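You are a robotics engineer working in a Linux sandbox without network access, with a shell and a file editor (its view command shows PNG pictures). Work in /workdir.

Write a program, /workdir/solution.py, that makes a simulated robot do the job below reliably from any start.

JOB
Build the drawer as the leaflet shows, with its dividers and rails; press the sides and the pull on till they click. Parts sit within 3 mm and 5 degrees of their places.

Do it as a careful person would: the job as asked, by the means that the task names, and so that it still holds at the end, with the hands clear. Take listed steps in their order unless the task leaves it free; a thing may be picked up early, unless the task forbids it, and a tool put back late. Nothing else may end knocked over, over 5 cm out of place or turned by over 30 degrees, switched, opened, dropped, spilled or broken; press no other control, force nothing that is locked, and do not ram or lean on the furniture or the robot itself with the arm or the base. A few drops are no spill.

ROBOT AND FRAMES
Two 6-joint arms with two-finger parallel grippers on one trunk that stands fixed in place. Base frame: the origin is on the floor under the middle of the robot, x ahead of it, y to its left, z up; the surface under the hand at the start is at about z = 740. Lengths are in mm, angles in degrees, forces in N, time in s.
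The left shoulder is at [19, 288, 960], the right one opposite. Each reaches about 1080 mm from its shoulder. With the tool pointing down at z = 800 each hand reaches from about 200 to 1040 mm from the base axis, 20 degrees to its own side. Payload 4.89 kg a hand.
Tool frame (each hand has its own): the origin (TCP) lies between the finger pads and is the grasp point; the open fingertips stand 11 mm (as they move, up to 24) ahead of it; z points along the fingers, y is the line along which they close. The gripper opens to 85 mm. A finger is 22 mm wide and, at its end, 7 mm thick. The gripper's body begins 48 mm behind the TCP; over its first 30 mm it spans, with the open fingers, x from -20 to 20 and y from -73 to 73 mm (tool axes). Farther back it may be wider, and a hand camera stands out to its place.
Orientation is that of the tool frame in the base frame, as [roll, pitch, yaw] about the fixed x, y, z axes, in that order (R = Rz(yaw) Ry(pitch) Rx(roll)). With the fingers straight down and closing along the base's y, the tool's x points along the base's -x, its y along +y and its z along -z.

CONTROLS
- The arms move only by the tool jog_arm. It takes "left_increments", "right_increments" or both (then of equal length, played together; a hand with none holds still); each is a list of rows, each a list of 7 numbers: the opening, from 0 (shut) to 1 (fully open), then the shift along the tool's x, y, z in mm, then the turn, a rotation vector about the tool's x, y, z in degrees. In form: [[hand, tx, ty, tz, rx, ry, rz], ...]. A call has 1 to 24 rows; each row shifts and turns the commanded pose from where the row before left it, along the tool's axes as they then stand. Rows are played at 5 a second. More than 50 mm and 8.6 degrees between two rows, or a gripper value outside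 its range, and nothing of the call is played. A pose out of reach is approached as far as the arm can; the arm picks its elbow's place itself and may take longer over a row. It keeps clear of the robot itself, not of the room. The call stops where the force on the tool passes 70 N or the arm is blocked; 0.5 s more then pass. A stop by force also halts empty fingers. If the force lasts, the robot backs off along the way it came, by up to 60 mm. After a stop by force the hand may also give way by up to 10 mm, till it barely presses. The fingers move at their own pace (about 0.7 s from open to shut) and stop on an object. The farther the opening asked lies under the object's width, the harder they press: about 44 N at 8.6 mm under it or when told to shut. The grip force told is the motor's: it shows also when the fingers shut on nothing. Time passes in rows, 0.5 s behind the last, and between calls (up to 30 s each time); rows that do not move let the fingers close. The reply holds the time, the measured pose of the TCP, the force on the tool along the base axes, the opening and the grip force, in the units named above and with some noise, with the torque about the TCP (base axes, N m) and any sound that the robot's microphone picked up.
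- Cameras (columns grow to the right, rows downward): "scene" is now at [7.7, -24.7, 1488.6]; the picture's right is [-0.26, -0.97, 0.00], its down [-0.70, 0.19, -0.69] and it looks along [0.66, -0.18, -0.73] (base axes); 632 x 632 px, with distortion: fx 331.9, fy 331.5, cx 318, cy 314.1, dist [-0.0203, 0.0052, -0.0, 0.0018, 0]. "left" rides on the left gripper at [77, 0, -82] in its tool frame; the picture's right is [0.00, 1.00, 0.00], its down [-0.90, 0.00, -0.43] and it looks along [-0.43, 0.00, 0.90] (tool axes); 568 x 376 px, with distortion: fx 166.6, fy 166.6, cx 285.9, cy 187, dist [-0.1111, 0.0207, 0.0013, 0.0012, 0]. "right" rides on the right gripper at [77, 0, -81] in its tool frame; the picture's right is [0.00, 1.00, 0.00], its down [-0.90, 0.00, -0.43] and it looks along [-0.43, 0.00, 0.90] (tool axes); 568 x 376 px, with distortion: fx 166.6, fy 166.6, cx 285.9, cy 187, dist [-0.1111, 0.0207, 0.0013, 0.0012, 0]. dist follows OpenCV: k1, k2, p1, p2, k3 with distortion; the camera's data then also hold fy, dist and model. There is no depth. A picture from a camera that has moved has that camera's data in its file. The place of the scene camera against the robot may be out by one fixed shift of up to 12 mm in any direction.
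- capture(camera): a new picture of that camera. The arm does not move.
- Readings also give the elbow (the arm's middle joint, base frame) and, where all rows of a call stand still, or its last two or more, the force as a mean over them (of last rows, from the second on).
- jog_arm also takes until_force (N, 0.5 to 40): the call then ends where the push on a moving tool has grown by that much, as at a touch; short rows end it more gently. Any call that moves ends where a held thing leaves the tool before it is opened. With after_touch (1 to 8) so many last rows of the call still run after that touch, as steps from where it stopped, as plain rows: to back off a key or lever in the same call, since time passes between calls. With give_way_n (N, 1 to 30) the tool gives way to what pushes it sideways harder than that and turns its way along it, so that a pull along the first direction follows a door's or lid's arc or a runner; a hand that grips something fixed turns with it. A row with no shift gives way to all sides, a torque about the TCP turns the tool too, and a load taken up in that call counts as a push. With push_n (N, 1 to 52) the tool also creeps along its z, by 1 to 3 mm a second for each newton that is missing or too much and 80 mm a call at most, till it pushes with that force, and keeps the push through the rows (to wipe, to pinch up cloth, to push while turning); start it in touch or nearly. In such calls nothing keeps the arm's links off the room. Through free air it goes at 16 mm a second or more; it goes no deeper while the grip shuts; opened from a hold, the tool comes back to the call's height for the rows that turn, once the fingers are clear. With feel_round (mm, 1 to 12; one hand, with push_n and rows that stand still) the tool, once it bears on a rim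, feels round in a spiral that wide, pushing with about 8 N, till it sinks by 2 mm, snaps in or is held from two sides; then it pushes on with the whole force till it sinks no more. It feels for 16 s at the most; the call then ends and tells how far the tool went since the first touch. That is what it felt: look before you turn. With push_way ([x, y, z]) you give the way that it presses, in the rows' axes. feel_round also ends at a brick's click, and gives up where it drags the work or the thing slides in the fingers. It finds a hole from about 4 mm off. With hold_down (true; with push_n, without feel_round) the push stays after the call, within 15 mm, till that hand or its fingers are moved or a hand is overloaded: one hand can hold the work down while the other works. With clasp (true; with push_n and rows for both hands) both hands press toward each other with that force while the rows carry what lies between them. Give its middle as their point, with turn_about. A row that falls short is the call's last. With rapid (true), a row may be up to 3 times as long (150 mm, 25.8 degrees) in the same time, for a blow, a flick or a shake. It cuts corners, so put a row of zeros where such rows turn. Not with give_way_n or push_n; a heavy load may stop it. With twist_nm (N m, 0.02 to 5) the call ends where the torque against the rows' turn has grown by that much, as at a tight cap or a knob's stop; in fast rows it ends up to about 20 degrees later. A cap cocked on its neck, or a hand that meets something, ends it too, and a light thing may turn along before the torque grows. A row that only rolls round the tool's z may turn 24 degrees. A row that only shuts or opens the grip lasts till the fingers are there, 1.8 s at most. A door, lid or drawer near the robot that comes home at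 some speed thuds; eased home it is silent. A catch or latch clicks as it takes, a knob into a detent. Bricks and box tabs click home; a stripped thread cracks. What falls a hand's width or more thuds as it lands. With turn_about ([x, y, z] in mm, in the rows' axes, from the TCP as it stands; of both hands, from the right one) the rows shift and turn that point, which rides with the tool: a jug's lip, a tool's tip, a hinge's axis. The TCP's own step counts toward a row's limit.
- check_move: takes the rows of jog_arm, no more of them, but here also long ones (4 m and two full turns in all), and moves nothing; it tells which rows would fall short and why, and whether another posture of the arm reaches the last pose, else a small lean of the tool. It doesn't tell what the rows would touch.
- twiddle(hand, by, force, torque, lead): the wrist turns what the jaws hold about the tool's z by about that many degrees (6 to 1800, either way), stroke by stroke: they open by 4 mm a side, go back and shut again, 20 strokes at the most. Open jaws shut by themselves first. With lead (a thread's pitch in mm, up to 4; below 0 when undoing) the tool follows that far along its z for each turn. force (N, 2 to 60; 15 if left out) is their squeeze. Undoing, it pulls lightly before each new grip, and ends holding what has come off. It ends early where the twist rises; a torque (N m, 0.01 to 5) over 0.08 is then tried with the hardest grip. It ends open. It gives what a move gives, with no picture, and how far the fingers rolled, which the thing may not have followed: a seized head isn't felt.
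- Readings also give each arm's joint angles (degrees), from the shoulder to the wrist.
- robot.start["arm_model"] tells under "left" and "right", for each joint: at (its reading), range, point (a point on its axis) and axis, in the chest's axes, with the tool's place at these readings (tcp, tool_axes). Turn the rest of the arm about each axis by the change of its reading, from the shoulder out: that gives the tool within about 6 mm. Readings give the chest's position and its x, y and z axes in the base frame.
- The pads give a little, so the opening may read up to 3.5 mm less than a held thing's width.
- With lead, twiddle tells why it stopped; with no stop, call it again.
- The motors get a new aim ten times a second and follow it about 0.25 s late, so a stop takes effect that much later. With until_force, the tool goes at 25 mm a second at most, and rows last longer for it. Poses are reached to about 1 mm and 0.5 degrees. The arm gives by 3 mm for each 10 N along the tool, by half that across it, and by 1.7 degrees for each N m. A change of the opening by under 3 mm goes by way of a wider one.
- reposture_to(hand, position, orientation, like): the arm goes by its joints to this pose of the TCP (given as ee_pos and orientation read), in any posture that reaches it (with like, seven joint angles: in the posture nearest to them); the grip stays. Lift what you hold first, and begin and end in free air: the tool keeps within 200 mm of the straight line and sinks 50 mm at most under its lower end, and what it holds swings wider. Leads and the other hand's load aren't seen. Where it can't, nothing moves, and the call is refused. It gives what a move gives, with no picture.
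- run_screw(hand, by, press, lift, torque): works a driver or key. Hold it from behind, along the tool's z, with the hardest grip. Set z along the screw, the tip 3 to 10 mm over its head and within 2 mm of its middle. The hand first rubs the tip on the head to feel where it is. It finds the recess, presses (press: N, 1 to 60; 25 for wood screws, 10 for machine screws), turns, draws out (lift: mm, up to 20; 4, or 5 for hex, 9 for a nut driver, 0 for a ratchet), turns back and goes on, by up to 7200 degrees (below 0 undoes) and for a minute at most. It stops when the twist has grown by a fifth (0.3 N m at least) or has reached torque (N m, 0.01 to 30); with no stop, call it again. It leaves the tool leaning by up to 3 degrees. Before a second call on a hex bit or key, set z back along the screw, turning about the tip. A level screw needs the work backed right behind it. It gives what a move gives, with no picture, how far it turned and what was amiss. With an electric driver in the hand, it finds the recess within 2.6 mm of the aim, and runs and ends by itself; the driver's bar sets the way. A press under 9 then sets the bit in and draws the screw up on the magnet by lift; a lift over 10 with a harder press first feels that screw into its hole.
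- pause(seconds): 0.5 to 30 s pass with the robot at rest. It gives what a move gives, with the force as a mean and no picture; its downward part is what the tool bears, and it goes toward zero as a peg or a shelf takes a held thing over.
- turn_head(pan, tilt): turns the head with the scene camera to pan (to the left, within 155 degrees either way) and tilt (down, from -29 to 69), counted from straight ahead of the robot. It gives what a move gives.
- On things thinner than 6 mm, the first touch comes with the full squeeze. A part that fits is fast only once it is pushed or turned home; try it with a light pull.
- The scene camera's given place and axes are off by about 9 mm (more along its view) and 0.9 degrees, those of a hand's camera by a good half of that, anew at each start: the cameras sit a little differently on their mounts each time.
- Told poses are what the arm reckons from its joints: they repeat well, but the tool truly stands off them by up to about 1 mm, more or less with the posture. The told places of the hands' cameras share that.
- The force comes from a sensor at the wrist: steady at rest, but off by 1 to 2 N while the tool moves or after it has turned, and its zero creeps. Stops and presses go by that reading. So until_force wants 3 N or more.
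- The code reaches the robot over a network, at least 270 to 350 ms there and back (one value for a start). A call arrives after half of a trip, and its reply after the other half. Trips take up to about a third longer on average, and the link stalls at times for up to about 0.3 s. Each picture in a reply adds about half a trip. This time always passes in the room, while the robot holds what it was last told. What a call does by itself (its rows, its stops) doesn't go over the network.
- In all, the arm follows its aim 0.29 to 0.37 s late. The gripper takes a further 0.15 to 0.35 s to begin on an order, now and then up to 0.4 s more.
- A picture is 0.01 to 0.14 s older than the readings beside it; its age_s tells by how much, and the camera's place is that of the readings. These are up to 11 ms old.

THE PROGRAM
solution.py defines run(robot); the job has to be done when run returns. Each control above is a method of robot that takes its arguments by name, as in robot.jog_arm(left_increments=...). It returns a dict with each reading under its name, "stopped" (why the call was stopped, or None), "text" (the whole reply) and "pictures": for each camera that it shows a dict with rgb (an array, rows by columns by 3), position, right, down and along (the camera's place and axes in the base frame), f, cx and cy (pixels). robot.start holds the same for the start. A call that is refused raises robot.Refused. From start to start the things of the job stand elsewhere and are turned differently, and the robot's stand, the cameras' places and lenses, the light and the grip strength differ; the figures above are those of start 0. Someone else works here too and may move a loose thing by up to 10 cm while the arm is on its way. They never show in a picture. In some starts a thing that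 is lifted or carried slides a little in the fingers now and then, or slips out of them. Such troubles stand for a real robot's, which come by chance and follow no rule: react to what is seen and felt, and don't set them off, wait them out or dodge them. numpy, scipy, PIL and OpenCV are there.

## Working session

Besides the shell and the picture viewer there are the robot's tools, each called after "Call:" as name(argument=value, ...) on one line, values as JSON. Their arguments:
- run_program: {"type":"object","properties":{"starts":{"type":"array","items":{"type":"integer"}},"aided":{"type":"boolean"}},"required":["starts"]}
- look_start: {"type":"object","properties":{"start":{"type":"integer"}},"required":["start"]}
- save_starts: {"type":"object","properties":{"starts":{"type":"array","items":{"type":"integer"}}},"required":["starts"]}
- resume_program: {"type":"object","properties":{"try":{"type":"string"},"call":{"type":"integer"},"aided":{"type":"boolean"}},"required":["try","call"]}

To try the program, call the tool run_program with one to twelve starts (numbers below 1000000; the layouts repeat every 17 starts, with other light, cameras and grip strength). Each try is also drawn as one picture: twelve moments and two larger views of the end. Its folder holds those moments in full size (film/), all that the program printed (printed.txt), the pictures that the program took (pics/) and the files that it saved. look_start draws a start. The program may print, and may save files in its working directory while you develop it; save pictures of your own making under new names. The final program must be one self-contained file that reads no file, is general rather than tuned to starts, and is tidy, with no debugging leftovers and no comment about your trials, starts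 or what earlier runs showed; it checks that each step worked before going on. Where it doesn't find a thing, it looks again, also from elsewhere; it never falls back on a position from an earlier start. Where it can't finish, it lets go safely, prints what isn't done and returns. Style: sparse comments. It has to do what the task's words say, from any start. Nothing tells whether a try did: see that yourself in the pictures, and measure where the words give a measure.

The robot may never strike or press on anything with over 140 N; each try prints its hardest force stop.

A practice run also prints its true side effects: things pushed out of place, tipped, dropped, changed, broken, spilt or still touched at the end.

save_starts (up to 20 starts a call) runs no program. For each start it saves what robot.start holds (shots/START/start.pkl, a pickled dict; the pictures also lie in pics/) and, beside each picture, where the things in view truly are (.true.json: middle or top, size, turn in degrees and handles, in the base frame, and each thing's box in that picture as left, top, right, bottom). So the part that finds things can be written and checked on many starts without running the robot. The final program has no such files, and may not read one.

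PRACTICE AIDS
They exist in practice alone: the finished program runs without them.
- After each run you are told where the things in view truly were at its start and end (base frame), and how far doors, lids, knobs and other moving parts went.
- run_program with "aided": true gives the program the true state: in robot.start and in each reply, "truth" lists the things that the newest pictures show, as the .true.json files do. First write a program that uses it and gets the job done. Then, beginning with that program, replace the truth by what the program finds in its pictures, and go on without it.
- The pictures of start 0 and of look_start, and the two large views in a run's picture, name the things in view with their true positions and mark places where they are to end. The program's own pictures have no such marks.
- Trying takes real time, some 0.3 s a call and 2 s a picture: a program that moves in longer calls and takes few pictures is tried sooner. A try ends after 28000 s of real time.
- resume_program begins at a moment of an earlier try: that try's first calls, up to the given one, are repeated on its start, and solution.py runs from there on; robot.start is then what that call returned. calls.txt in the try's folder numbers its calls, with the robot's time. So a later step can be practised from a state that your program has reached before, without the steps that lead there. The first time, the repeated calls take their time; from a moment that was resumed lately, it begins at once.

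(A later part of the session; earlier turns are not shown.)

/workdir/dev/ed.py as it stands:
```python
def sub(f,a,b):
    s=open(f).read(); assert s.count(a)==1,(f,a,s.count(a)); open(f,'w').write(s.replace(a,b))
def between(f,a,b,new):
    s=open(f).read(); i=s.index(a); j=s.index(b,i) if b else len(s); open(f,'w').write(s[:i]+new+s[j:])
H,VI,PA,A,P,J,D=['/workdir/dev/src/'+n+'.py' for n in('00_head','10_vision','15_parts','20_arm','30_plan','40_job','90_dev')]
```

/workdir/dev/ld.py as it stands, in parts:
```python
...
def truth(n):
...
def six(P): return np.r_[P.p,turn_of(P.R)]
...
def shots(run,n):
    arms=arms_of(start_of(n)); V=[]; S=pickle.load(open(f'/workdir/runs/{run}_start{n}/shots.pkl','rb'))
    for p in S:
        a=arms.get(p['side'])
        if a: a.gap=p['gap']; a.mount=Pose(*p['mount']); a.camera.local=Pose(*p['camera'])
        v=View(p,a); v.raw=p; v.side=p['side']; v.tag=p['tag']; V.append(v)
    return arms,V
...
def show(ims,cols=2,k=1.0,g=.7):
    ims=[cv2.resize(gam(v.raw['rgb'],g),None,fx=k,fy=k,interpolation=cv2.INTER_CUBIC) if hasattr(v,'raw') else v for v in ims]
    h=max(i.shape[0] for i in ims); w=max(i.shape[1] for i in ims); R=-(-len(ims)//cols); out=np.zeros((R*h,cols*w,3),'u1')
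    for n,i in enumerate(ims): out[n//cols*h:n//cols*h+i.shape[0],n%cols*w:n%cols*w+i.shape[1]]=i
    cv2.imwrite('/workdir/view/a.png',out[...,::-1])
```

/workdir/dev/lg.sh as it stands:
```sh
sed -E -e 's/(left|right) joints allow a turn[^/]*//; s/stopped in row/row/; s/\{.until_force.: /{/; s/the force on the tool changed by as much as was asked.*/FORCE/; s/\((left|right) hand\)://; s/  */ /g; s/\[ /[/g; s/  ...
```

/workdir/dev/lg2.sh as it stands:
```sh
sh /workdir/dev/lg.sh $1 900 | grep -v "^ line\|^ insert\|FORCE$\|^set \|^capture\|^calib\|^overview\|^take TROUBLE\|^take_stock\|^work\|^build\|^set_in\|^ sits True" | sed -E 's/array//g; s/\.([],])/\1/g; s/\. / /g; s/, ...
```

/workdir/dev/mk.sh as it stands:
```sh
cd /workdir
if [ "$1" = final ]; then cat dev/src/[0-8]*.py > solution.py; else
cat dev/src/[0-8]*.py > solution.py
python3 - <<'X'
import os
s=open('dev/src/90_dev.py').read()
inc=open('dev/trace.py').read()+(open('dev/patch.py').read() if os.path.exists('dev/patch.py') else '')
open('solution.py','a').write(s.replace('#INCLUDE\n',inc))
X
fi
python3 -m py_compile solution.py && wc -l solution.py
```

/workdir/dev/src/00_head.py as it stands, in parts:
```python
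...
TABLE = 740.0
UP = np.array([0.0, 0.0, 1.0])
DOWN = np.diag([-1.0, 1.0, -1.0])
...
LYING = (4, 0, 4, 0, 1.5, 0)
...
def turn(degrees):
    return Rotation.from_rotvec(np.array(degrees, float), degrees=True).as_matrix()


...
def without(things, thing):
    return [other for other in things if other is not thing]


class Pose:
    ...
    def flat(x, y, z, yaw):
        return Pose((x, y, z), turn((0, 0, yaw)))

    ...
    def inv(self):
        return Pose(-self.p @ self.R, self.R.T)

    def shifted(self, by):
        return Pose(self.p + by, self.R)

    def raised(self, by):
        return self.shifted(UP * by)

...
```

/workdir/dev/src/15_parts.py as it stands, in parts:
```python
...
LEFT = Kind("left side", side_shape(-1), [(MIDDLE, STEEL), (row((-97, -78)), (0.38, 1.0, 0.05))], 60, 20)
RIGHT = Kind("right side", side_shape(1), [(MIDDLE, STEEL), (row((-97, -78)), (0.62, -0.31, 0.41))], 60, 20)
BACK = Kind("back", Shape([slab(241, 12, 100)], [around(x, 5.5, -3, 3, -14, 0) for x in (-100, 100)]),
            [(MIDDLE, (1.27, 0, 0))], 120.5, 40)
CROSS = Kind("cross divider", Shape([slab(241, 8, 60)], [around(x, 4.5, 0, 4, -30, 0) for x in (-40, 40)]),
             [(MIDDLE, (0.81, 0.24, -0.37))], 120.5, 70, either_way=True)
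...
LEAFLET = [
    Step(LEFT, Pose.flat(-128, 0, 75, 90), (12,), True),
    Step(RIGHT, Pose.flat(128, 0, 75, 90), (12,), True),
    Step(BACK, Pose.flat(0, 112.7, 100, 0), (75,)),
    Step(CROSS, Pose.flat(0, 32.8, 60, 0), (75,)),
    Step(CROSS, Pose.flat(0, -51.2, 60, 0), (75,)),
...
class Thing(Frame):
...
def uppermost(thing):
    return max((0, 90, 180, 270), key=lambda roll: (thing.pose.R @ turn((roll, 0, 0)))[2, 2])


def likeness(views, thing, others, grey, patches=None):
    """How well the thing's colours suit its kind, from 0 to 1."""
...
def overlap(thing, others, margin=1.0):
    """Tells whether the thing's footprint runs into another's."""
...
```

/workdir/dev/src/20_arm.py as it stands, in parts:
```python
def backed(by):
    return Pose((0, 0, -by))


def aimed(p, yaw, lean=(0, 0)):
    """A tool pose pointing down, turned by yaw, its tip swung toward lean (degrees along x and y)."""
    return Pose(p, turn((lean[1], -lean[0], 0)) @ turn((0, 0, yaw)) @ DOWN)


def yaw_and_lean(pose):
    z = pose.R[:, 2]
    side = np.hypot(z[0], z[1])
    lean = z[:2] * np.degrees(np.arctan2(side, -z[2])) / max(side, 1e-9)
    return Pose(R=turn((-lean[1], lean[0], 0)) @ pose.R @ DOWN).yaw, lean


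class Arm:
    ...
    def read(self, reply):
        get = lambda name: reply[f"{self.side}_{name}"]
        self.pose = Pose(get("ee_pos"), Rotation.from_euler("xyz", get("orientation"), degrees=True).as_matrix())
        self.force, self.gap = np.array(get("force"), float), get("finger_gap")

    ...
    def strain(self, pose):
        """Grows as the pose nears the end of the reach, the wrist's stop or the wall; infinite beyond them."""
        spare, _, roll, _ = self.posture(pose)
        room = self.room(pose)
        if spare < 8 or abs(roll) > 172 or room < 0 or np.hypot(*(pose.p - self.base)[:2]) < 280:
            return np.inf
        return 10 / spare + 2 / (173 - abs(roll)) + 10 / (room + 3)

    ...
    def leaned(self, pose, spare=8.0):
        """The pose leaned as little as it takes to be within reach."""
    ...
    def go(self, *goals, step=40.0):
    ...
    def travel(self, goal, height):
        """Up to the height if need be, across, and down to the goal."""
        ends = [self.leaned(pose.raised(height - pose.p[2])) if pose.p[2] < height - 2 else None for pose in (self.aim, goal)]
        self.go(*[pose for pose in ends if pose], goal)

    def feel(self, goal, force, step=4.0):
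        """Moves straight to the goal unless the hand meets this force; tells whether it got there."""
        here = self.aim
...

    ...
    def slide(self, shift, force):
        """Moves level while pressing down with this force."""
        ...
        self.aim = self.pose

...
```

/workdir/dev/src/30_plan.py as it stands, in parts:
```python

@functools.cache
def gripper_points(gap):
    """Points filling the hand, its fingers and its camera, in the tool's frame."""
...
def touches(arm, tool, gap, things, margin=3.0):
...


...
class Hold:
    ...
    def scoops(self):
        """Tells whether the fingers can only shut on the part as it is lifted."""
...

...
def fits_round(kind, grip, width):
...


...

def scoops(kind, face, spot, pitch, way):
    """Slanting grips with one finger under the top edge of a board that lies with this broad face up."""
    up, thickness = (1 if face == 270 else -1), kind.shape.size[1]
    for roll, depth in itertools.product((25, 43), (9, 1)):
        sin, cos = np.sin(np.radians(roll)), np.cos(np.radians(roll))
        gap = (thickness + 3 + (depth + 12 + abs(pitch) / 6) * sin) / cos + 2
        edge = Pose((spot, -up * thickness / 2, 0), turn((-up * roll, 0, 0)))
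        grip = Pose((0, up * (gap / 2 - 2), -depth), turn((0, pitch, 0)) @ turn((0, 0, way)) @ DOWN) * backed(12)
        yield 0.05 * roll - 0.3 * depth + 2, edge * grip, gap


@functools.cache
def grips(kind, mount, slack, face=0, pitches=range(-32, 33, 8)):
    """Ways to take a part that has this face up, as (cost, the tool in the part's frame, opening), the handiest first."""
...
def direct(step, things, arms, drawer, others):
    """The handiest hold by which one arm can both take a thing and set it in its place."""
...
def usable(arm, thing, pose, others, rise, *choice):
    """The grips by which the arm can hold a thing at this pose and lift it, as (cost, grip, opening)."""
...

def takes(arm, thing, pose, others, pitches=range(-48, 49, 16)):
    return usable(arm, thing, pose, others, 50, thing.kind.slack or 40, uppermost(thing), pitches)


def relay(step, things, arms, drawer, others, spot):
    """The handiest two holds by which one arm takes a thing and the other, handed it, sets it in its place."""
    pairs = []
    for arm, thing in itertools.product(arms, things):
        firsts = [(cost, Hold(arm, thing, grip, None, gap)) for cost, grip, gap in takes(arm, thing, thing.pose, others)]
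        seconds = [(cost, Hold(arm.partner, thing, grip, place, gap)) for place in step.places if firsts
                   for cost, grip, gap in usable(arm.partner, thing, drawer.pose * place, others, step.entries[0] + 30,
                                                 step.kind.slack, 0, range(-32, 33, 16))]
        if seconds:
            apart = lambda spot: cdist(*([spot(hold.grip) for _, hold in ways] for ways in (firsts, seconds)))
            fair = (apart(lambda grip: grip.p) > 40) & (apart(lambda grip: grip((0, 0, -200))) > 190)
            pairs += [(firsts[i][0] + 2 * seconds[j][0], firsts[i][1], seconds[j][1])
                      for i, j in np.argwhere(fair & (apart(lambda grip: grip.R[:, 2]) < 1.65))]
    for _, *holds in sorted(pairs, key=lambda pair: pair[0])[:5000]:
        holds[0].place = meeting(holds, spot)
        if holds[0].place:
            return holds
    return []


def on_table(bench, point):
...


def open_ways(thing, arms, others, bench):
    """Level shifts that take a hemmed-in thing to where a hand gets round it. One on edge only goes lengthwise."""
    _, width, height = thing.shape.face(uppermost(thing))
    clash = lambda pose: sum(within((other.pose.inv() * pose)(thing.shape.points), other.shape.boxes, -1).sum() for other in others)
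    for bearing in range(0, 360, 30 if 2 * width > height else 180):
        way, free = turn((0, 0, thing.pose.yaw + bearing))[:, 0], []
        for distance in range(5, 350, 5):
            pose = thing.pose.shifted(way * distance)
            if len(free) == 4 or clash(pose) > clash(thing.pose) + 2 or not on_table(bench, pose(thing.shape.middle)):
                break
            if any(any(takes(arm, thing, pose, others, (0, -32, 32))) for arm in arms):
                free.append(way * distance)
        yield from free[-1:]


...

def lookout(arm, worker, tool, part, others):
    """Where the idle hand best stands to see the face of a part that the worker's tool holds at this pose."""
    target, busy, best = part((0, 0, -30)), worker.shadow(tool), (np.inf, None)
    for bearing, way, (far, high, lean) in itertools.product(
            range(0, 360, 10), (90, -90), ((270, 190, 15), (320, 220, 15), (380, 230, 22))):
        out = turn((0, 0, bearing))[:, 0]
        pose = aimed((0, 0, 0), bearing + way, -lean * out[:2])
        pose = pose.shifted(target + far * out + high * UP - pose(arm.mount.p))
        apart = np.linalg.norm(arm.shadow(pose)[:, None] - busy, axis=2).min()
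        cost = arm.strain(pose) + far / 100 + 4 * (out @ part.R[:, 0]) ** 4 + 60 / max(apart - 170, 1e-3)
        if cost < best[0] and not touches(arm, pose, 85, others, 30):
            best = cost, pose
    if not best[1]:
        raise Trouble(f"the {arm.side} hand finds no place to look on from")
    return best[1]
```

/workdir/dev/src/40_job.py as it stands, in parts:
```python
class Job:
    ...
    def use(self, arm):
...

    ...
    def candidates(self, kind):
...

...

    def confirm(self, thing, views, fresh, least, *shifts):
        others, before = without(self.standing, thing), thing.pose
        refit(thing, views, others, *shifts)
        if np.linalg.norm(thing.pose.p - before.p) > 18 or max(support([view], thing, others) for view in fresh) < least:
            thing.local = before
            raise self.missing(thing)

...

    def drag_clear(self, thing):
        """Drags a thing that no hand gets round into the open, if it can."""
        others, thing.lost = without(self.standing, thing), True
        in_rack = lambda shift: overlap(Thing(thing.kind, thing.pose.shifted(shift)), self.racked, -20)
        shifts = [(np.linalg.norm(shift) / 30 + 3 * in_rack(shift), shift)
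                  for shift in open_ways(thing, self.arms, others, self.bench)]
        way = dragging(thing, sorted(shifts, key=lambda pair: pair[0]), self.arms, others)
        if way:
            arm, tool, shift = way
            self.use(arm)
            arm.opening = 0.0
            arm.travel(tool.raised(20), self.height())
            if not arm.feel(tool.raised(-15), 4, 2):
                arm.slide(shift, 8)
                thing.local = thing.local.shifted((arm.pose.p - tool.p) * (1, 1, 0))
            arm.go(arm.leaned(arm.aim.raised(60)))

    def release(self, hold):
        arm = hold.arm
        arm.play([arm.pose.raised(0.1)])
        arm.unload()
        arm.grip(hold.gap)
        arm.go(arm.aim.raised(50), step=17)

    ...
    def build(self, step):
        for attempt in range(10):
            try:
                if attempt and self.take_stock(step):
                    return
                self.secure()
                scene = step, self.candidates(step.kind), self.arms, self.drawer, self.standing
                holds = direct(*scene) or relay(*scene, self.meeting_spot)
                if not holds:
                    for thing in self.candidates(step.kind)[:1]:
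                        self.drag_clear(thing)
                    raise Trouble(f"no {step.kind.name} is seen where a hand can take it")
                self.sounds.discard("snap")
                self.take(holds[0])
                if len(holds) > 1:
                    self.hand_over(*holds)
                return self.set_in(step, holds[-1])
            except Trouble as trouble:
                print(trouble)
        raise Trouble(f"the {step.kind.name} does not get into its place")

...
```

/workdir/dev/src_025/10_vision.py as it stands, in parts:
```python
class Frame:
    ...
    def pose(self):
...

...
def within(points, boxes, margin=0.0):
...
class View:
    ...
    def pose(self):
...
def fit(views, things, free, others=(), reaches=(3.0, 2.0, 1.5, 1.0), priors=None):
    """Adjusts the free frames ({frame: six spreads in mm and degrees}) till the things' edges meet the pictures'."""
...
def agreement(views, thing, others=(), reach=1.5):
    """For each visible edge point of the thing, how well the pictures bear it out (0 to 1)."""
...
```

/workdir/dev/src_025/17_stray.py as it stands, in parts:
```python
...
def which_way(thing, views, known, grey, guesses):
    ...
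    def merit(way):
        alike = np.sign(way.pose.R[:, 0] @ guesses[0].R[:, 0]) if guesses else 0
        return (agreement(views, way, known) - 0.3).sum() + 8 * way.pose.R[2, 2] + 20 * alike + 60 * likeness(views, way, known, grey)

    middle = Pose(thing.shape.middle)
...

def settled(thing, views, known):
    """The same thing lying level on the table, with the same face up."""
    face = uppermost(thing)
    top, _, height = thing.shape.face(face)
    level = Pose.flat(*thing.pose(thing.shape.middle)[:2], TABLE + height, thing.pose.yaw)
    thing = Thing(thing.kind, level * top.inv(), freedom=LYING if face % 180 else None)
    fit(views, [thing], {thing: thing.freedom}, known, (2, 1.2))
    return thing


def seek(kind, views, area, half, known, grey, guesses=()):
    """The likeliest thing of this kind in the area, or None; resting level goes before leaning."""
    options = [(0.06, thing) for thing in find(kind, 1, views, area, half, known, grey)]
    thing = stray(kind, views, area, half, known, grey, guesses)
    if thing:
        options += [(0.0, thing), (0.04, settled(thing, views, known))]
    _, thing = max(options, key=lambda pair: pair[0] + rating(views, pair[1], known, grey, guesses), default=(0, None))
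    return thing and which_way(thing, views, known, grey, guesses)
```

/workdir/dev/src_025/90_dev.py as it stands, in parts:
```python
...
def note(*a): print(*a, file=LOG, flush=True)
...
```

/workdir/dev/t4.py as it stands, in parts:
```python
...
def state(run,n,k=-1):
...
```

View /workdir/view/a.png

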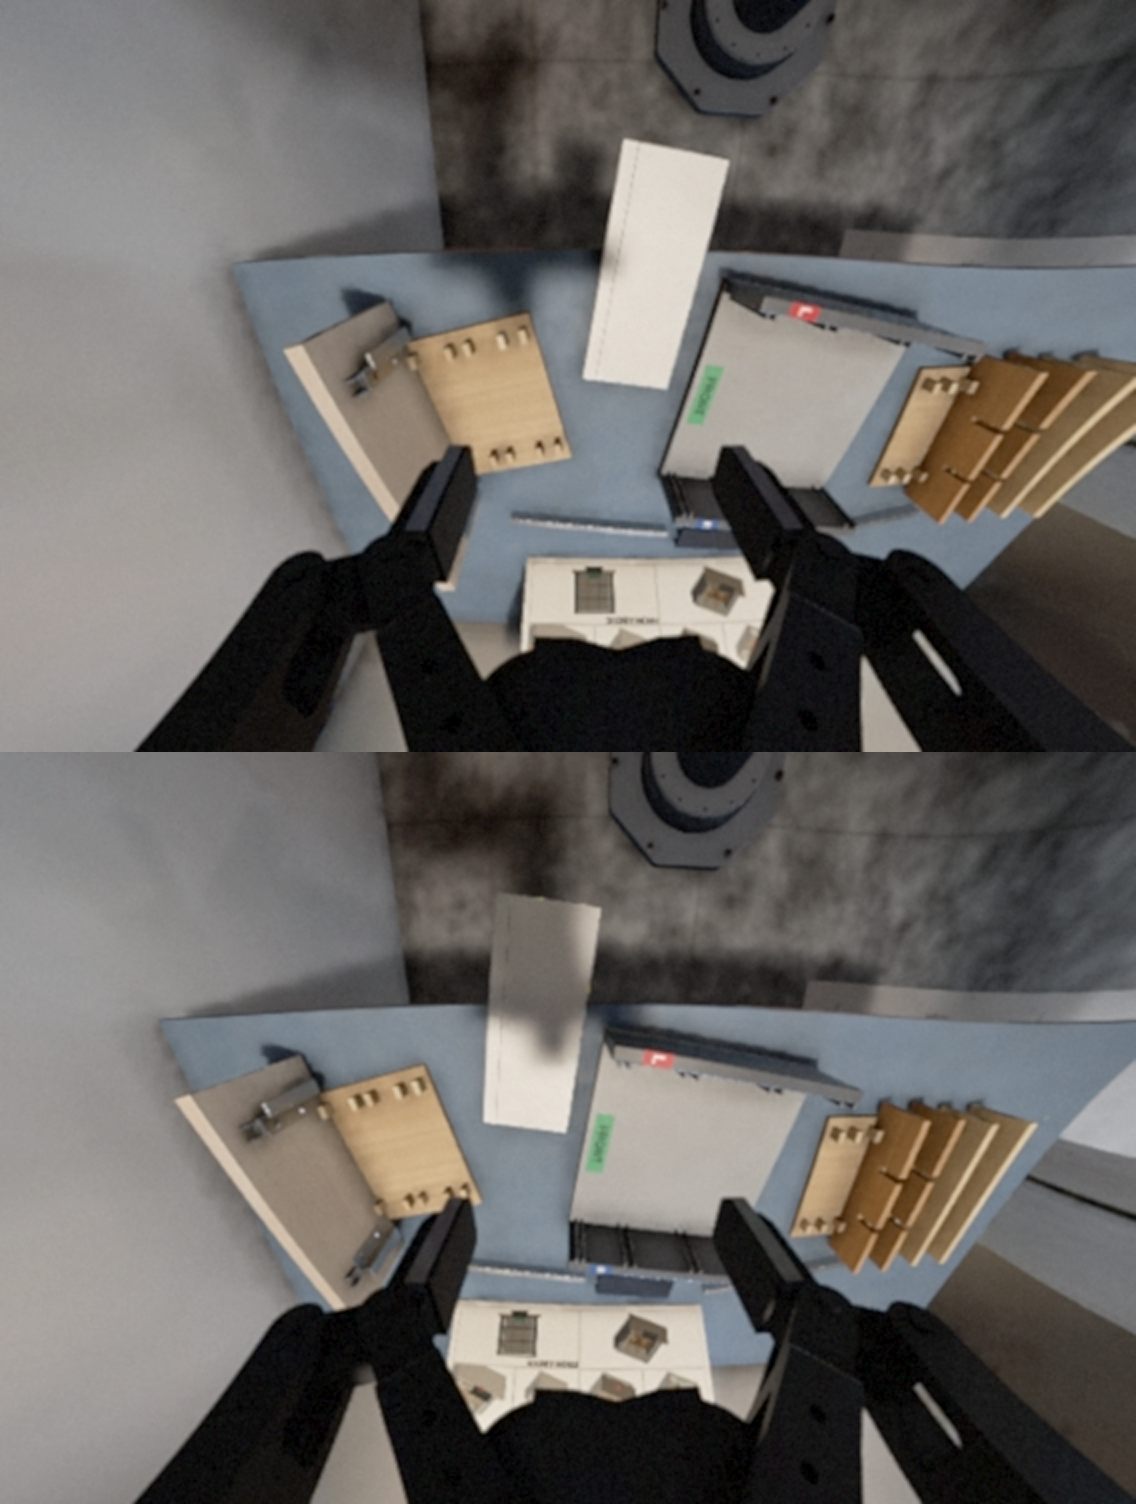

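```bash
cd /workdir; cat > /tmp/e.py <<'X'
exec(open('/workdir/dev/ed.py').read())
S='/workdir/dev/src/17_stray.py'
sub(S,'''        alike = np.sign(way.pose.R[:, 0] @ guesses[0].R[:, 0]) if guesses else 0
        return (agreement(views, way, known) - 0.3).sum() + 8 * way.pose.R[2, 2] + 20 * alike + 60 * likeness(views, way, known, grey)
''','''        x, _, z = np.diag(way.pose.R.T @ guesses[0].R) if guesses else np.zeros(3)
        label = likeness(views, way, known, grey) if way.kind in (LEFT, RIGHT) else 0
        return (agreement(views, way, known) - 0.3).sum() + 8 * way.pose.R[2, 2] + 20 * np.sign(x) + 8 * z + 60 * label
''')
X
python3 /tmp/e.py
cat > dev/drops.py <<'E'
_ld=Arm.load; ROWS=list(ROWS)
def _load(a,hold,pose):
    _ld(a,hold,pose)
    if ROWS:
        st={'n':ROWS.pop(0)}; note('CHAOS row',st['n'])
        def hook(k):
            key=a.side+'_increments'
            if key not in k: return k
            rows=[list(r) for r in k[key]]
            for r in rows:
                st['n']-=1
                if -3<st['n']<=0: r[0]=min((hold.width+14)/85,1.0)
            if st['n']<=-3: STATE['hook']=None
            return dict(k,**{key:rows})
        STATE['hook']=hook
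Arm.load=_load
E
cat > dev/resume.py <<'E'
RUN='021_start106'; CALL=112; STEPS=1
PATCH='ROWS=[10,12,14]\n'+open('/workdir/dev/drops.py').read()
E
sh dev/mk.sh
```

```text
1764 solution.py
```

Call:
resume_program(try="021_start106", call=112, aided=true)

```text
start 106: the program ran to its end; ended at 728 s after 121 calls; force stops 0; side effects: none; picture: runs/027_start106/film.png
truly, at the start (base frame, mm): drawer bottom middle [720.0, -177.0, 754.0], turned -9.0 degrees; drawer back middle [725.0, -544.0, 799.0], turned 13.0 degrees; drawer front middle [739.0, -605.0, 816.0], turned 13.0 degrees; cross divider middle [768.0, 86.0, 779.0], turned 2.0 degrees; long divider middle [764.0, 178.0, 779.0], turned 2.0 degrees; cross divider middle [766.0, 132.0, 779.0], turned 2.0 degrees; long divider middle [762.0, 224.0, 779.0], turned 2.0 degrees; gallery rail middle [953.0, 16.0, 749.0], turned 14.0 degrees; gallery rail middle [931.0, -412.0, 749.0], turned -7.0 degrees; left drawer side middle [770.0, 33.0, 786.0], turned -88.0 degrees; right drawer side middle [771.0, -375.0, 777.0], turned 103.0 degrees; edge pull middle [960.0, -215.0, 749.0], turned -96.0 degrees; board rack middle [726.0, -548.0, 753.0], turned -77.0 degrees; board rack middle [766.0, 130.0, 753.0], turned -88.0 degrees
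truly, at the end (base frame, mm): drawer bottom middle [722.0, -178.0, 754.0], turned -9.0 degrees; drawer back middle [797.0, -428.0, 763.0], turned -26.0 degrees; drawer front middle [739.0, -605.0, 816.0], turned 13.0 degrees; cross divider middle [768.0, 86.0, 779.0], turned 2.0 degrees; long divider middle [764.0, 178.0, 779.0], turned 2.0 degrees; cross divider middle [766.0, 132.0, 779.0], turned 2.0 degrees; long divider middle [762.0, 224.0, 779.0], turned 2.0 degrees; gallery rail middle [953.0, 16.0, 749.0], turned 14.0 degrees; gallery rail middle [934.0, -412.0, 749.0], turned -6.0 degrees; left drawer side middle [598.0, -159.0, 794.0], turned -9.0 degrees; right drawer side middle [845.0, -196.0, 794.0], turned -9.0 degrees; edge pull middle [960.0, -215.0, 749.0], turned -96.0 degrees
the back slipped out of the fingers
no back is seen where a hand can take it
no back is seen where a hand can take it
no back is seen where a hand can take it
no back is seen where a hand can take it
no back is seen where a hand can take it
no back is seen where a hand can take it
no back is seen where a hand can take it
no back is seen where a hand can take it
no back is seen where a hand can take it
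the back does not get into its place
Not done: back, cross divider, cross divider, long divider, long divider, front, rail, rail, pull
```

```bash
cd /workdir; sh dev/lg2.sh $(ls runs | tail -1) 330
```

```text
STEP back call 112
 there #1 [724.5 -544.8 849 13.2] [0.75 0.75]
 there #2 [724.2 -544.6 849 13.3] [0.74 0.75 0.42]
CHAOS row 10
take back None right grip [-20 0 -8] 0.0, [0, 0] gap 32.0 12.1 held [19.97 0 7.53 0 0.2 0] F [0.3 0.6 -1.9] call 121 23s
search #8 [[816, -387, 746, -108, 24, -17], [796.2, -429.4, 763.6]] TRUE [[797.0, -428.0, 763.0], -26.0, 110, [740.0, 786.0]] 56s
drag [816.5 -387.2 746.2 -25.6] 1s
search #13 [[816, -387, 745, -109, 25, -17], [796 , -429.4, 762.7]] TRUE [[797.0, -428.0, 763.0], -26.0, 110, [740.0, 786.0]] 53s
drag [816.3 -387.2 745.1 -25.6] 1s
search #18 [[816, -387, 745, -108, 25, -17], [796.2, -429.4, 762.6]] TRUE [[797.0, -428.0, 763.0], -26.0, 110, [740.0, 786.0]] 52s
drag [816.4 -387.1 745.1 -25.6] 1s
search #23 [[816, -387, 745, -108, 25, -17], [796.2, -429.4, 762.5]] TRUE [[797.0, -428.0, 763.0], -26.0, 110, [740.0, 786.0]] 54s
drag [816.5 -387.1 745.1 -25.6] 1s
search #28 [[816, -387, 745, -108, 24, -17], [796.1, -429.5, 762.4]] TRUE [[797.0, -428.0, 763.0], -26.0, 110, [740.0, 786.0]] 49s
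drag [816.4 -387.2 745 -25.5] 1s
search #33 [[816, -387, 745, -108, 24, -17], [796 , -429.4, 762.5]] TRUE [[797.0, -428.0, 763.0], -26.0, 110, [740.0, 786.0]] 50s
drag [816.3 -387.2 745 -25.6] 1s
search #38 [[816, -387, 745, -108, 25, -17], [796.2, -429.3, 762.7]] TRUE [[797.0, -428.0, 763.0], -26.0, 110, [740.0, 786.0]] 51s
drag [816.4 -387 745.2 -25.5] 1s
search #43 [[816, -387, 745, -108, 25, -17], [796.2, -429.6, 762.5]] TRUE [[797.0, -428.0, 763.0], -26.0, 110, [740.0, 786.0]] 48s
drag [816.4 -387.3 745.1 -25.6] 1s
search #48 [[816, -387, 745, -108, 25, -17], [796.1, -429.3, 762.6]] TRUE [[797.0, -428.0, 763.0], -26.0, 110, [740.0, 786.0]] 51s
drag [816.4 -387.1 745.2 -25.6] 1s
END 233 calls 48 shots 715 s jog 323 capture 61
```

```bash
cd /workdir; cat > /tmp/t.py <<'E'
exec(open('/workdir/dev/ld.py').read())
arms,V=shots('027',106)
show([V[3],V[4],V[6],V[7]],2,1.4)
E
python3 /tmp/t.py
```

```text
(no output)
```

View /workdir/view/a.png

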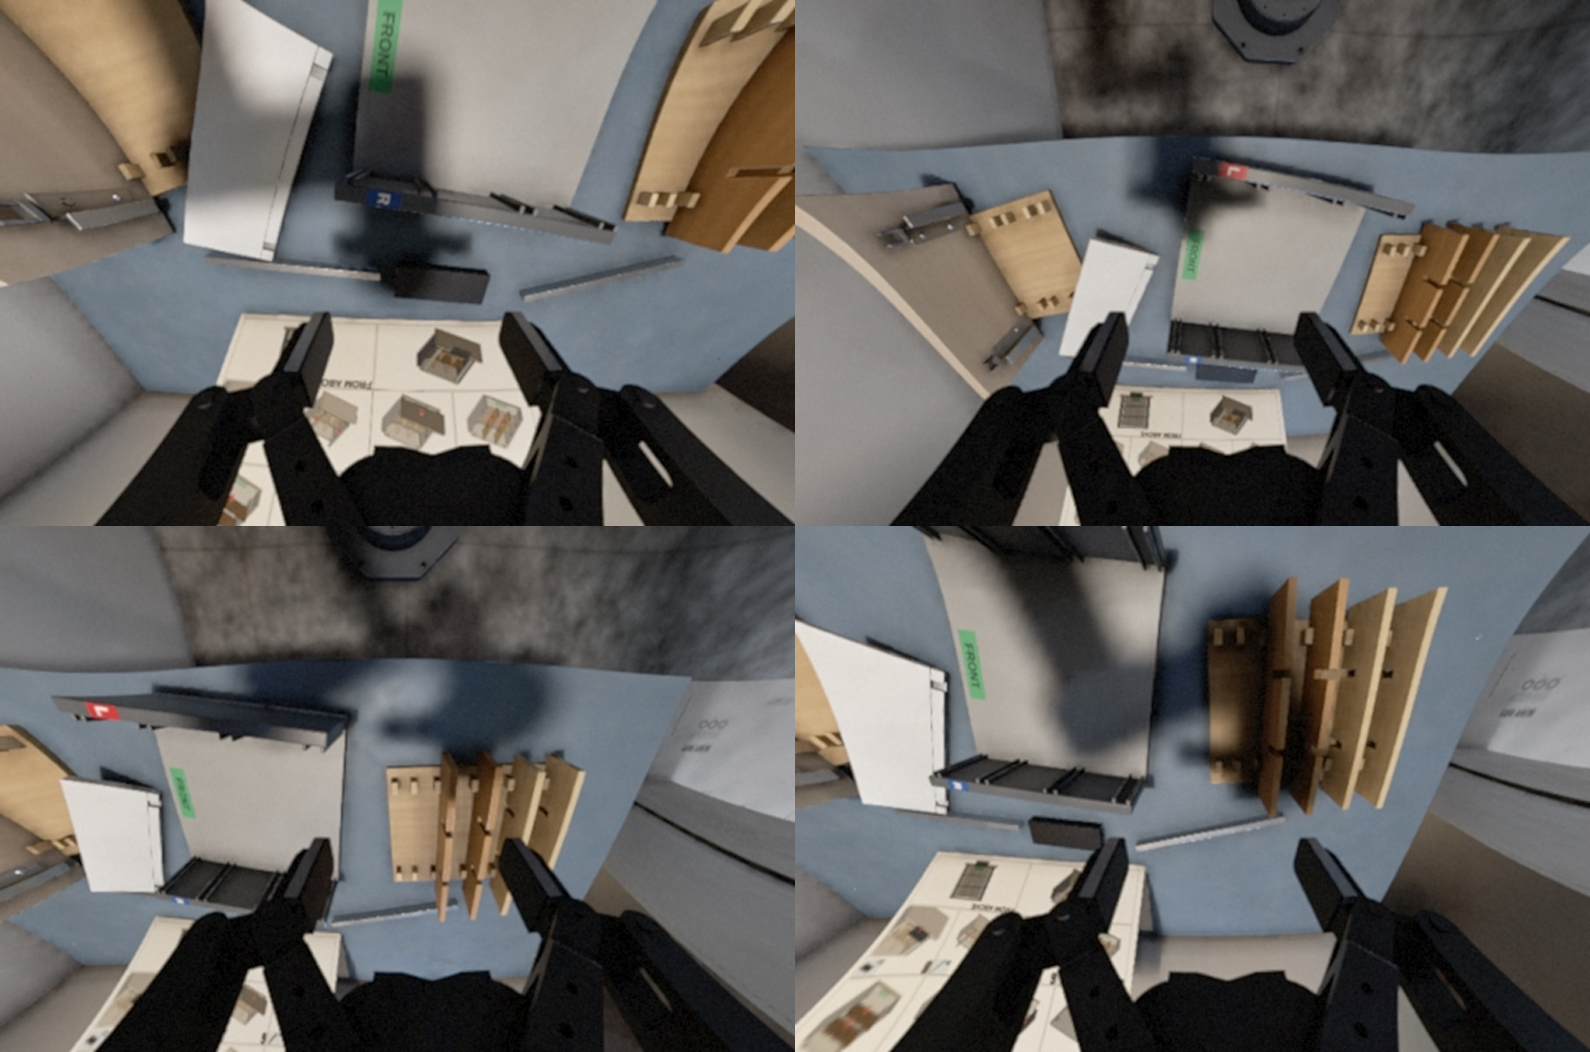

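```bash
cd /workdir; cat > /tmp/e.py <<'X'
exec(open('/workdir/dev/ed.py').read())
S='/workdir/dev/src/17_stray.py'
between(S,'def settled','def seek','''def levelled(thing):
    """The same thing lying level on the table, with the same face up."""
    face = uppermost(thing)
    top, _, height = thing.shape.face(face)
    level = Pose.flat(*thing.pose(thing.shape.middle)[:2], TABLE + height, thing.pose.yaw)
    return Thing(thing.kind, level * top.inv(), freedom=LYING if face % 180 else None)


''')
sub(S,'''        options += [(0.0, thing), (0.04, settled(thing, views, known))]
''','''        level = levelled(thing)
        fit(views, [level], {level: level.freedom}, known, (2, 1.2))
        options += [(0.0, thing), (0.04, level)]
''')
between(P,'def scoops(kind','@functools.cache\ndef grips','''def scoops(kind, face, spot, pitch, way):
    """Slanting grips with one finger under a long edge of a board that lies with this broad face up."""
    for turned, roll, depth in itertools.product((0, 180), (25, 43), (9, 1)):
        top, width, _ = kind.shape.face(turned)
        up, slant = (1 if (face + turned) % 360 == 270 else -1), np.radians(roll)
        gap = (width + 3 + (depth + 12 + abs(pitch) / 6) * np.sin(slant)) / np.cos(slant) + 2
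        edge = top * Pose((spot, -up * width / 2, 0), turn((-up * roll, 0, 0)))
        grip = edge * Pose((0, up * (gap / 2 - 2), -depth), turn((0, pitch, 0)) @ turn((0, 0, way)) @ DOWN) * backed(12)
        if fits_round(kind, grip, width):
            yield 0.05 * roll - 0.3 * depth + 2, grip, gap


''')
between(P,'def takes','def relay','''def takes(arm, thing, others, pitches=range(-48, 49, 16)):
    return usable(arm, thing, thing.pose, others, 50, thing.kind.slack or 40, uppermost(thing), pitches)


''')
sub(P,'takes(arm, thing, thing.pose, others)]','takes(arm, thing, others)]')
sub(P,'[spot(hold.grip) for _, hold in ways]','[spot(hold.held) for _, hold in ways]')
sub(P,'< 1.65','< 1.72')
between(P,'def open_ways','def lookout','''def clash(thing, others):
    points = thing.pose(thing.shape.points)
    return sum(within(other.pose.inv()(points), other.shape.boxes, -1).sum() for other in others)


def open_ways(thing, others, bench):
    """Level shifts that a thing has room for, each with the thing at rest a little short of there."""
    _, width, height = thing.shape.face(uppermost(thing))
    for bearing in range(0, 360, 30 if 2 * width > height else 180):
        way, stops = turn((0, 0, thing.pose.yaw + bearing))[:, 0], []
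        for distance in range(5, 350, 5):
            moved = Thing(thing.kind, thing.pose.shifted(way * distance))
            if clash(moved, others) > clash(thing, others) + 2 or not on_table(bench, moved.pose(thing.shape.middle)):
                break
            stops.append((way * distance, moved if clash(levelled(moved), others) else levelled(moved)))
        for k in range(len(stops) - 1, -1, -3):
            yield stops[min(k + 3, len(stops) - 1)][0], stops[k][1]


def dragging(thing, shift, arms, others):
    """The handiest way to drag a thing by this shift with shut fingers on its top, as (arm, tool), or None."""
    top, best = thing.pose * thing.shape.face(uppermost(thing))[0], (np.inf, None)
    leans = [(0, 0)] + [lean * turn((0, 0, top.yaw + bearing))[:2, 0] for lean in (8, 16, 30) for bearing in range(0, 360, 90)]
    spots = np.array(list(itertools.product((0, 0.25, -0.25), (0, 5, -5), (0,))))
    for arm, spot, yaw, lean in itertools.product(arms, spots, range(0, 360, 90), leans):
        tip = top(spot * (thing.shape.size[0], 1, 1))
        tool, cost = aimed(tip, top.yaw + yaw, lean) * backed(24), np.abs(spot) @ (8, 0.1, 0) + 0.1 * np.linalg.norm(lean)
        if cost < best[0] and on_table(arm.bench, tip + shift):
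            path = [tool.shifted(shift * share + 3 * UP) for share in np.linspace(0, 1, int(np.linalg.norm(shift) / 20) + 2)]
            cost += arm.strain(path[0]) + arm.strain(path[-1]) + arm.strain(tool.raised(50))
            if cost < best[0] and not any(touches(arm, pose, 0, others, 5) for pose in path):
                best = cost, (arm, tool)
    return best[1]


''')
between(J,'    def drag_clear','    def release','''    def drag(self, thing, shift, arm, tool):
        self.use(arm)
        arm.opening = 0.0
        arm.travel(tool.raised(20), self.height())
        if not arm.feel(tool.raised(-15), 4, 2):
            arm.slide(shift, 8)
            thing.local = thing.local.shifted((arm.pose.p - tool.p) * (1, 1, 0))
        arm.go(arm.leaned(arm.aim.raised(60)))

    def drag_clear(self, step, thing):
        """Drags a thing that no hand gets round to where one does: into the open or partly over the table's edge."""
        others, thing.lost = without(self.standing, thing), True
        effort = lambda way: np.linalg.norm(way[0]) + 90 * overlap(way[1], self.racked, -20)
        for shift, moved in sorted(open_ways(thing, others, self.bench), key=effort):
            if any(any(takes(arm, moved, others, (0, -32, 32))) for arm in self.arms):
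                way = dragging(thing, shift, self.arms, others)
                if way and self.plan(step, [moved], others):
                    return self.drag(thing, shift, *way)

''')
sub(J,'''                scene = step, self.candidates(step.kind), self.arms, self.drawer, self.standing
                holds = direct(*scene) or relay(*scene, self.meeting_spot)
''','''                holds = self.plan(step, self.candidates(step.kind), self.standing)
''')
sub(J,'self.drag_clear(thing)','self.drag_clear(step, thing)')
sub(J,'''    def confirm(self''','''    def plan(self, step, things, others):
        scene = step, things, self.arms, self.drawer, others
        return direct(*scene) or relay(*scene, self.meeting_spot)

    def confirm(self''')
X
python3 /tmp/e.py; sed -i "s/^traced(Job,'drag_clear'.*/traced(Job,'drag_clear',lambda r,t,j,s,x: note('drag',xyw(x.pose),'%.0fs'%t))/" dev/trace.py
cat > dev/t19.py <<'E'
exec(open('/workdir/dev/t4.py').read().split("if __name__")[0])
def job(run,n,k=-1):
    arms,K,b,V=state(run,n,k); j=Job.__new__(Job); j.arms=arms; j.bench=b; j.drawer=K[0]; j.built=[x for x in K[1:] if x.parent is K[0]]; j.loose=[x for x in K[1:] if x.parent is None]
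    j.racked=[x for x in truth(n)[1:] if not x.kind.flat]; return j,V
def tell(hs): return [(h.arm.side,six(h.grip).round().tolist(),round(h.gap),round(np.linalg.norm(yaw_and_lean(h.thing.pose*h.grip)[1]))) for h in hs]
def check(j,t):
    step=[s for s in LEAFLET if s.kind is t.kind][0]; t0=time.time(); hs=j.plan(step,[t],j.standing); print(six(t.pose).round(),'plan',tell(hs),'%.0fs'%(time.time()-t0))
    if not hs:
        _p=j.plan
        def plan(*a): r=_p(*a); print('    try',a[1][0].pose.p.round(),tell(r)); return r
        j.plan=plan; j.drag=lambda t,s,a,tool: print('  drag',s.round(),a.side,tool.p.round(),yaw_and_lean(tool)); j.drag_clear(step,t); del j.plan; print('  %.0fs'%(time.time()-t0))
if __name__=='__main__':
  j,V=job('027',106,2); t=j.candidates(BACK)[0]
  for P in (Pose((816,-387,745),turn((-108,25,-17))),Pose((656,-424,746),turn((90,-6,-6))),Pose((670,-325,746),turn((-90,6,-6)))):
    t.local=P; check(j,t)
  j,V=job('021',109); check(j,j.candidates(CROSS)[0])
E
python3 dev/t19.py
```

```text
[ 816. -387.  745. -108.   25.  -17.] plan [('right', [-6.0, -7.0, -95.0, -24.0, 31.0, -7.0], 31, 53), ('left', [-6.0, 0.0, -10.0, -173.0, 0.0, -50.0], 32, 107)] 11s
[ 656. -424.  746.   90.   -6.   -6.] plan [] 6s
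    try [ 557. -411.  746.] [('right', [-40.0, 10.0, -11.0, 0.0, 167.0, -66.0], 42, 47)]
  drag [-99.  13.   0.] right [ 663. -374.  776.] (-7.6378007859931145, array([0., 0.]))
  30s
[ 670. -325.  746.  -90.    6.   -6.] plan [] 2s
    try [ 571. -312.  746.] [('right', [-52.0, -10.0, -11.0, 4.0, 160.0, 63.0], 43, 48)]
  drag [-99.  13.   0.] right [ 663. -375.  776.] (-7.6378007859931145, array([0., 0.]))
  28s
[ 715. -117.  800.    0.   -1. -177.] plan [] 25s
    try [ 790. -113.  800.] [('right', [-72.0, 0.0, -8.0, 0.0, 172.0, 0.0], 28, 8)]
  drag [75.  4.  0.] right [ 714. -105.  823.] (93.06855141966378, array([  0.86, -15.98]))
  60s
```

```bash
cd /workdir; sh dev/mk.sh
```

```text
1774 solution.py
```

Call:
resume_program(try="021_start106", call=112, aided=true)

```text
start 106: the program ran to its end; ended at 952 s after 189 calls; force stops 0; side effects: drawer back on the floor; drawer back was dropped, not set down; picture: runs/028_start106/film.png
truly, at the start (base frame, mm): drawer bottom middle [720.0, -177.0, 754.0], turned -9.0 degrees; drawer back middle [725.0, -544.0, 799.0], turned 13.0 degrees; drawer front middle [739.0, -605.0, 816.0], turned 13.0 degrees; cross divider middle [768.0, 86.0, 779.0], turned 2.0 degrees; long divider middle [764.0, 178.0, 779.0], turned 2.0 degrees; cross divider middle [766.0, 132.0, 779.0], turned 2.0 degrees; long divider middle [762.0, 224.0, 779.0], turned 2.0 degrees; gallery rail middle [953.0, 16.0, 749.0], turned 14.0 degrees; gallery rail middle [931.0, -412.0, 749.0], turned -7.0 degrees; left drawer side middle [770.0, 33.0, 786.0], turned -88.0 degrees; right drawer side middle [771.0, -375.0, 777.0], turned 103.0 degrees; edge pull middle [960.0, -215.0, 749.0], turned -96.0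 degrees; board rack middle [726.0, -548.0, 753.0], turned -77.0 degrees; board rack middle [766.0, 130.0, 753.0], turned -88.0 degrees
truly, at the end (base frame, mm): drawer bottom middle [722.0, -177.0, 754.0], turned -9.0 degrees; drawer back middle [-322.0, -397.0, 6.0], turned 2.0 degrees; drawer front middle [739.0, -604.0, 816.0], turned 14.0 degrees; cross divider middle [768.0, 86.0, 779.0], turned 2.0 degrees; long divider middle [764.0, 178.0, 779.0], turned 2.0 degrees; cross divider middle [766.0, 132.0, 779.0], turned 2.0 degrees; long divider middle [762.0, 224.0, 779.0], turned 2.0 degrees; gallery rail middle [953.0, 16.0, 749.0], turned 14.0 degrees; gallery rail middle [931.0, -412.0, 749.0], turned -7.0 degrees; left drawer side middle [598.0, -158.0, 794.0], turned -9.0 degrees; right drawer side middle [845.0, -196.0, 794.0], turned -9.0 degrees; edge pull middle [960.0, -215.0, 749.0], turned -96.0 degrees
the back slipped out of the fingers
the back slipped out of the fingers
no back is seen where a hand can take it
no back is seen where a hand can take it
no back is seen where a hand can take it
no back is seen where a hand can take it
the back slipped out of the fingers
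the back is not where it was seen
no back is seen where a hand can take it
no back is seen where a hand can take it
the back does not get into its place
Not done: back, cross divider, cross divider, long divider, long divider, front, rail, rail, pull
```

```bash
cd /workdir; sh dev/lg2.sh $(ls runs | tail -1) 330
```

```text
STEP back call 112
 there #1 [724.4 -544.8 849 13.2] [0.74 0.75]
 there #2 [724.3 -544.7 849 13.2] [0.74 0.75 0.42]
CHAOS row 10
take back None right grip [-20 0 -8] 0.0, [0, 0] gap 32.0 12.1 held [20.08 0 8.8 0 -0 0] F [0.4 0.3 -1.9] call 121 30s
 jog 122 r 16 {} [711.9 -113.3 1023.2] F [0.5 0.5 0.3] gap 0.0 / heard: thud
search #8 [[732, -385, 746, -111, -7, 5], [737.9, -431 , 764]] TRUE [[738.0, -430.0, 763.0], 7.0, 111, [740.0, 787.0]] 58s
 there #9 [732.2 -385.1 745.3 6.9] [0.78 0.81]
 there #10 [732.2 -385.1 745.3 6.9] [0.78 0.81 0.75]
CHAOS row 12
take back None right grip [-8.92 -10 -83.76] 83.00078093268051, [101.66, 62.43] gap 49.552849414471126 12.1 held [63.76 0 -67.45 0 131.87 0] F [-0.3 1.2 1.5] call 145 62s
 jog 146 r 24 {} [727.5 -302.1 1025.2] F [-0.6 -1.2 1.6] gap 0.0 / heard: thud
hand_over TROUBLE the back slipped out of the fingers
search #16 [[702, -416, 756, -13, -116, 117], [716.2, -368.3, 755]] TRUE [[717.0, -367.0, 755.0], -17.0, 89, [740.0, 771.0]] 51s
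 slide right [-150.78 -35.92 0] [566 -405.1 766.5] -16.400000000000006, [-0, -0] F [0.3 0.2 -0.7] ['chest axes: [[1.0, 0.0, 0.0], [0.0, 1.0, 0.0], [0.0, 0.0, 1.0]]', 'head pan, tilt: [-12.9, 44.6]']
drag [551.4 -453 756.1 163.4] 62s
search #21 [[699, -421, 746, -13, -121, 121], [709.5, -371.7, 746]] TRUE [[710.0, -371.0, 748.0], -13.0, 88, [740.0, 755.0]] 52s
 slide right [-146.41 32.61 0] [564.1 -338.9 765.6] 77.50000000000001, [0.2 , -0.04] F [-0.5 -0.1 0.2] ['chest axes: [[1.0, 0.0, 0.0], [0.0, 1.0, 0.0], [0.0, 0.0, 1.0]]', 'head pan, tilt: [-12.9, 44.6]']
drag [553.2 -387.7 746 167.4] 67s
search #26 [[698, -420, 749, -13, -119, 122], [708.3, -371.1, 747.4]] TRUE [[709.0, -370.0, 747.0], -12.0, 88, [740.0, 755.0]] 54s
 slide right [-146.54 32.01 0] [564.6 -338.4 775.7] 77.3991273289498, [0.53, 0.09] F [3 -0.9 8.4] ['chest axes: [[1.0, 0.0, 0.0001], [0.0, 1.0, -0.0001], [-0.0001, 0.0001, 1.0]]', 'head pan, tilt: [-12.9, 44.6]']
drag [553.9 -387.4 748.6 167.7] 67s
search #31 [[667, -412, 746, -12, -121, 121], [677.5, -363 , 746]] TRUE [[678.0, -362.0, 746.0], -12.0, 90, [740.0, 752.0]] 53s
 slide right [-112.63 23.23 0] [566.4 -340.4 775.8] 78.09982546685328, [0.22, 0.06] F [3 -1.4 8] ['chest axes: [[1.0, 0.0, 0.0001], [0.0, 1.0, -0.0001], [-0.0001, 0.0001, 1.0]]', 'head pan, tilt: [-12.9, 44.6]']
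drag [556.3 -389.4 746 168.3] 53s
search #36 [[556, -389, 746, -12, -121, 121], [566.4, -340.4, 746]] TRUE [[567.0, -339.0, 746.0], -12.0, 90, [740.0, 752.0]] 51s
 there #37 [556.6 -388.9 746 168.4] [0.73 0.68]
 there #38 [556.3 -388.7 746 168.3] [0.72 0.67 0.6]
CHAOS row 14
take back None right grip [30 -9.98 -10.8] 180.0, [0, 43] gap 42.092728725369824 13.9 held [30.18 0 4.75 0.17 -0 -180] F [0.5 2 2.6] call 231 32s
 jog 232 r 24 {} [664.8 -223.5 1019.5] F [-1.8 -1.2 2.8] gap 0.0 / heard: thud, thud
search #44 [[754, 118, 976, -27, -1, 2], [755.2, 95.3, 931.9]] TRUE [] 50s
confirm TROUBLE the back is not where it was seen
search #51 [] TRUE [] 53s
survey [885.2 -210.1 740 90] front [740 -612 883 14]; crossD [767 86 809 -178]; crossD [766 132 809 -178]; longD [764 178 809 -178]; longD [762 224 809 -178]; pull [960 -215 759 -96]; rail [953 16 758 104]; rail [930 -413 758 -97] 132s
survey [885.2 -210.1 740 90] front [740 -613 883 14]; crossD [767 86 809 -178]; crossD [766 132 809 -178]; longD [764 179 809 -178]; longD [762 224 809 -178]; pull [960 -216 759 -96]; rail [953 16 758 104]; rail [930 -412 758 -98] 119s
END 301 calls 67 shots 1178 s jog 474 capture 93
```

```bash
cd /workdir; cat > /tmp/t.py <<'E'
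exec(open('/workdir/dev/ld.py').read())
arms,V=shots('028',106)
show([V[12],V[13],V[17],V[18],V[22],V[23]],2,1.4)
E
python3 /tmp/t.py; sh dev/lg.sh 028_start106 250 | grep -B3 "slide" | cut -c1-220; sed -n 150,165p runs/028_start106/calls.txt | cut -c1-200
```

```text
hand_over TROUBLE the back slipped out of the fingers
search #16 [(([702., -416., 756., -13., -116., 117.]), array([716.2, -368.3, 755.]), (6, 3, 3, 4, 2, 2))] TRUE [([717.0, -367.0, 755.0], -17.0, 89, [740.0, 771.0])] 51s
 jog 160 r 18 {4} [715.9 -368.2 785.9] F [0.4 -0.6 -0.4] T [0.1 -0.01 0.] gap 0.0 / row 13 FORCE
 slide right [-150.78 -35.92 0.] [566. -405.1 766.5] (-16.400000000000006, ([-0., -0.])) F [0.3 0.2 -0.7] ['chest axes: [[1.0, 0.0, 0.0], [0.0, 1.0, 0.0], [0.0, 0.0, 1.0]]', 'head pan, tilt: [-12.9, 44.6]']
drag [551.4 -453. 756.1 163.4] 62s
search #21 [(([699., -421., 746., -13., -121., 121.]), array([709.5, -371.7, 746.]), (4, 0, 4, 0, 1.5, 0))] TRUE [([710.0, -371.0, 748.0], -13.0, 88, [740.0, 755.0])] 52s
 jog 176 r 18 {4} [710.4 -371.9 777.5] F [-0.6 -0.1 0.5] T [-0.02 -0.1 0.] gap 0.0 / row 13 FORCE
 slide right [-146.41 32.61 0.] [564.1 -338.9 765.6] (77.50000000000001, ([0.2 , -0.04])) F [-0.5 -0.1 0.2] ['chest axes: [[1.0, 0.0, 0.0], [0.0, 1.0, 0.0], [0.0, 0.0, 1.0]]', 'head pan, tilt: [-12.9, 44.6]']
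drag [553.2 -387.7 746. 167.4] 67s
search #26 [(([698., -420., 749., -13., -119., 122.]), array([708.3, -371.1, 747.4]), (6, 3, 3, 4, 2, 2))] TRUE [([709.0, -370.0, 747.0], -12.0, 88, [740.0, 755.0])] 54s
 jog 192 r 18 {4} [709.2 -371.1 777.5] F [0.1 0.1 0.6] T [0.03 -0.01 -0.01] gap 0.0 / row 13 FORCE
 slide right [-146.54 32.01 0.] [564.6 -338.4 775.7] (77.3991273289498, ([0.53, 0.09])) F [3. -0.9 8.4] ['chest axes: [[1.0, 0.0, 0.0001], [0.0, 1.0, -0.0001], [-0.0001, 0.0001, 1.0]]', 'head pan, tilt: [-12.9, 44.6]']
drag [553.9 -387.4 748.6 167.7] 67s
search #31 [(([667., -412., 746., -12., -121., 121.]), array([677.5, -363. , 746.]), (4, 0, 4, 0, 1.5, 0))] TRUE [([678.0, -362.0, 746.0], -12.0, 90, [740.0, 752.0])] 53s
 jog 208 r 18 {4} [677.6 -363.1 775.8] F [-0.2 0.1 1.9] T [-0.03 -0.01 0.] gap 0.0 / row 13 FORCE
 slide right [-112.63 23.23 0.] [566.4 -340.4 775.8] (78.09982546685328, ([0.22, 0.06])) F [3. -1.4 8.] ['chest axes: [[1.0, 0.0, 0.0001], [0.0, 1.0, -0.0001], [-0.0001, 0.0001, 1.0]]', 'head pan, tilt: [-12.9, 44.6]']
150 387.9 s capture
151 390.2 s jog_arm
152 390.5 s capture
153 393.0 s jog_arm
154 393.3 s capture
155 395.6 s jog_arm
156 395.9 s capture
157 398.5 s jog_arm
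158 398.8 s capture
159 432.1 s jog_arm
160 435.6 s jog_arm
161 443.7 s jog_arm
162 445.2 s jog_arm
163 446.7 s jog_arm
164 448.4 s jog_arm
165 450.9 s jog_arm
```

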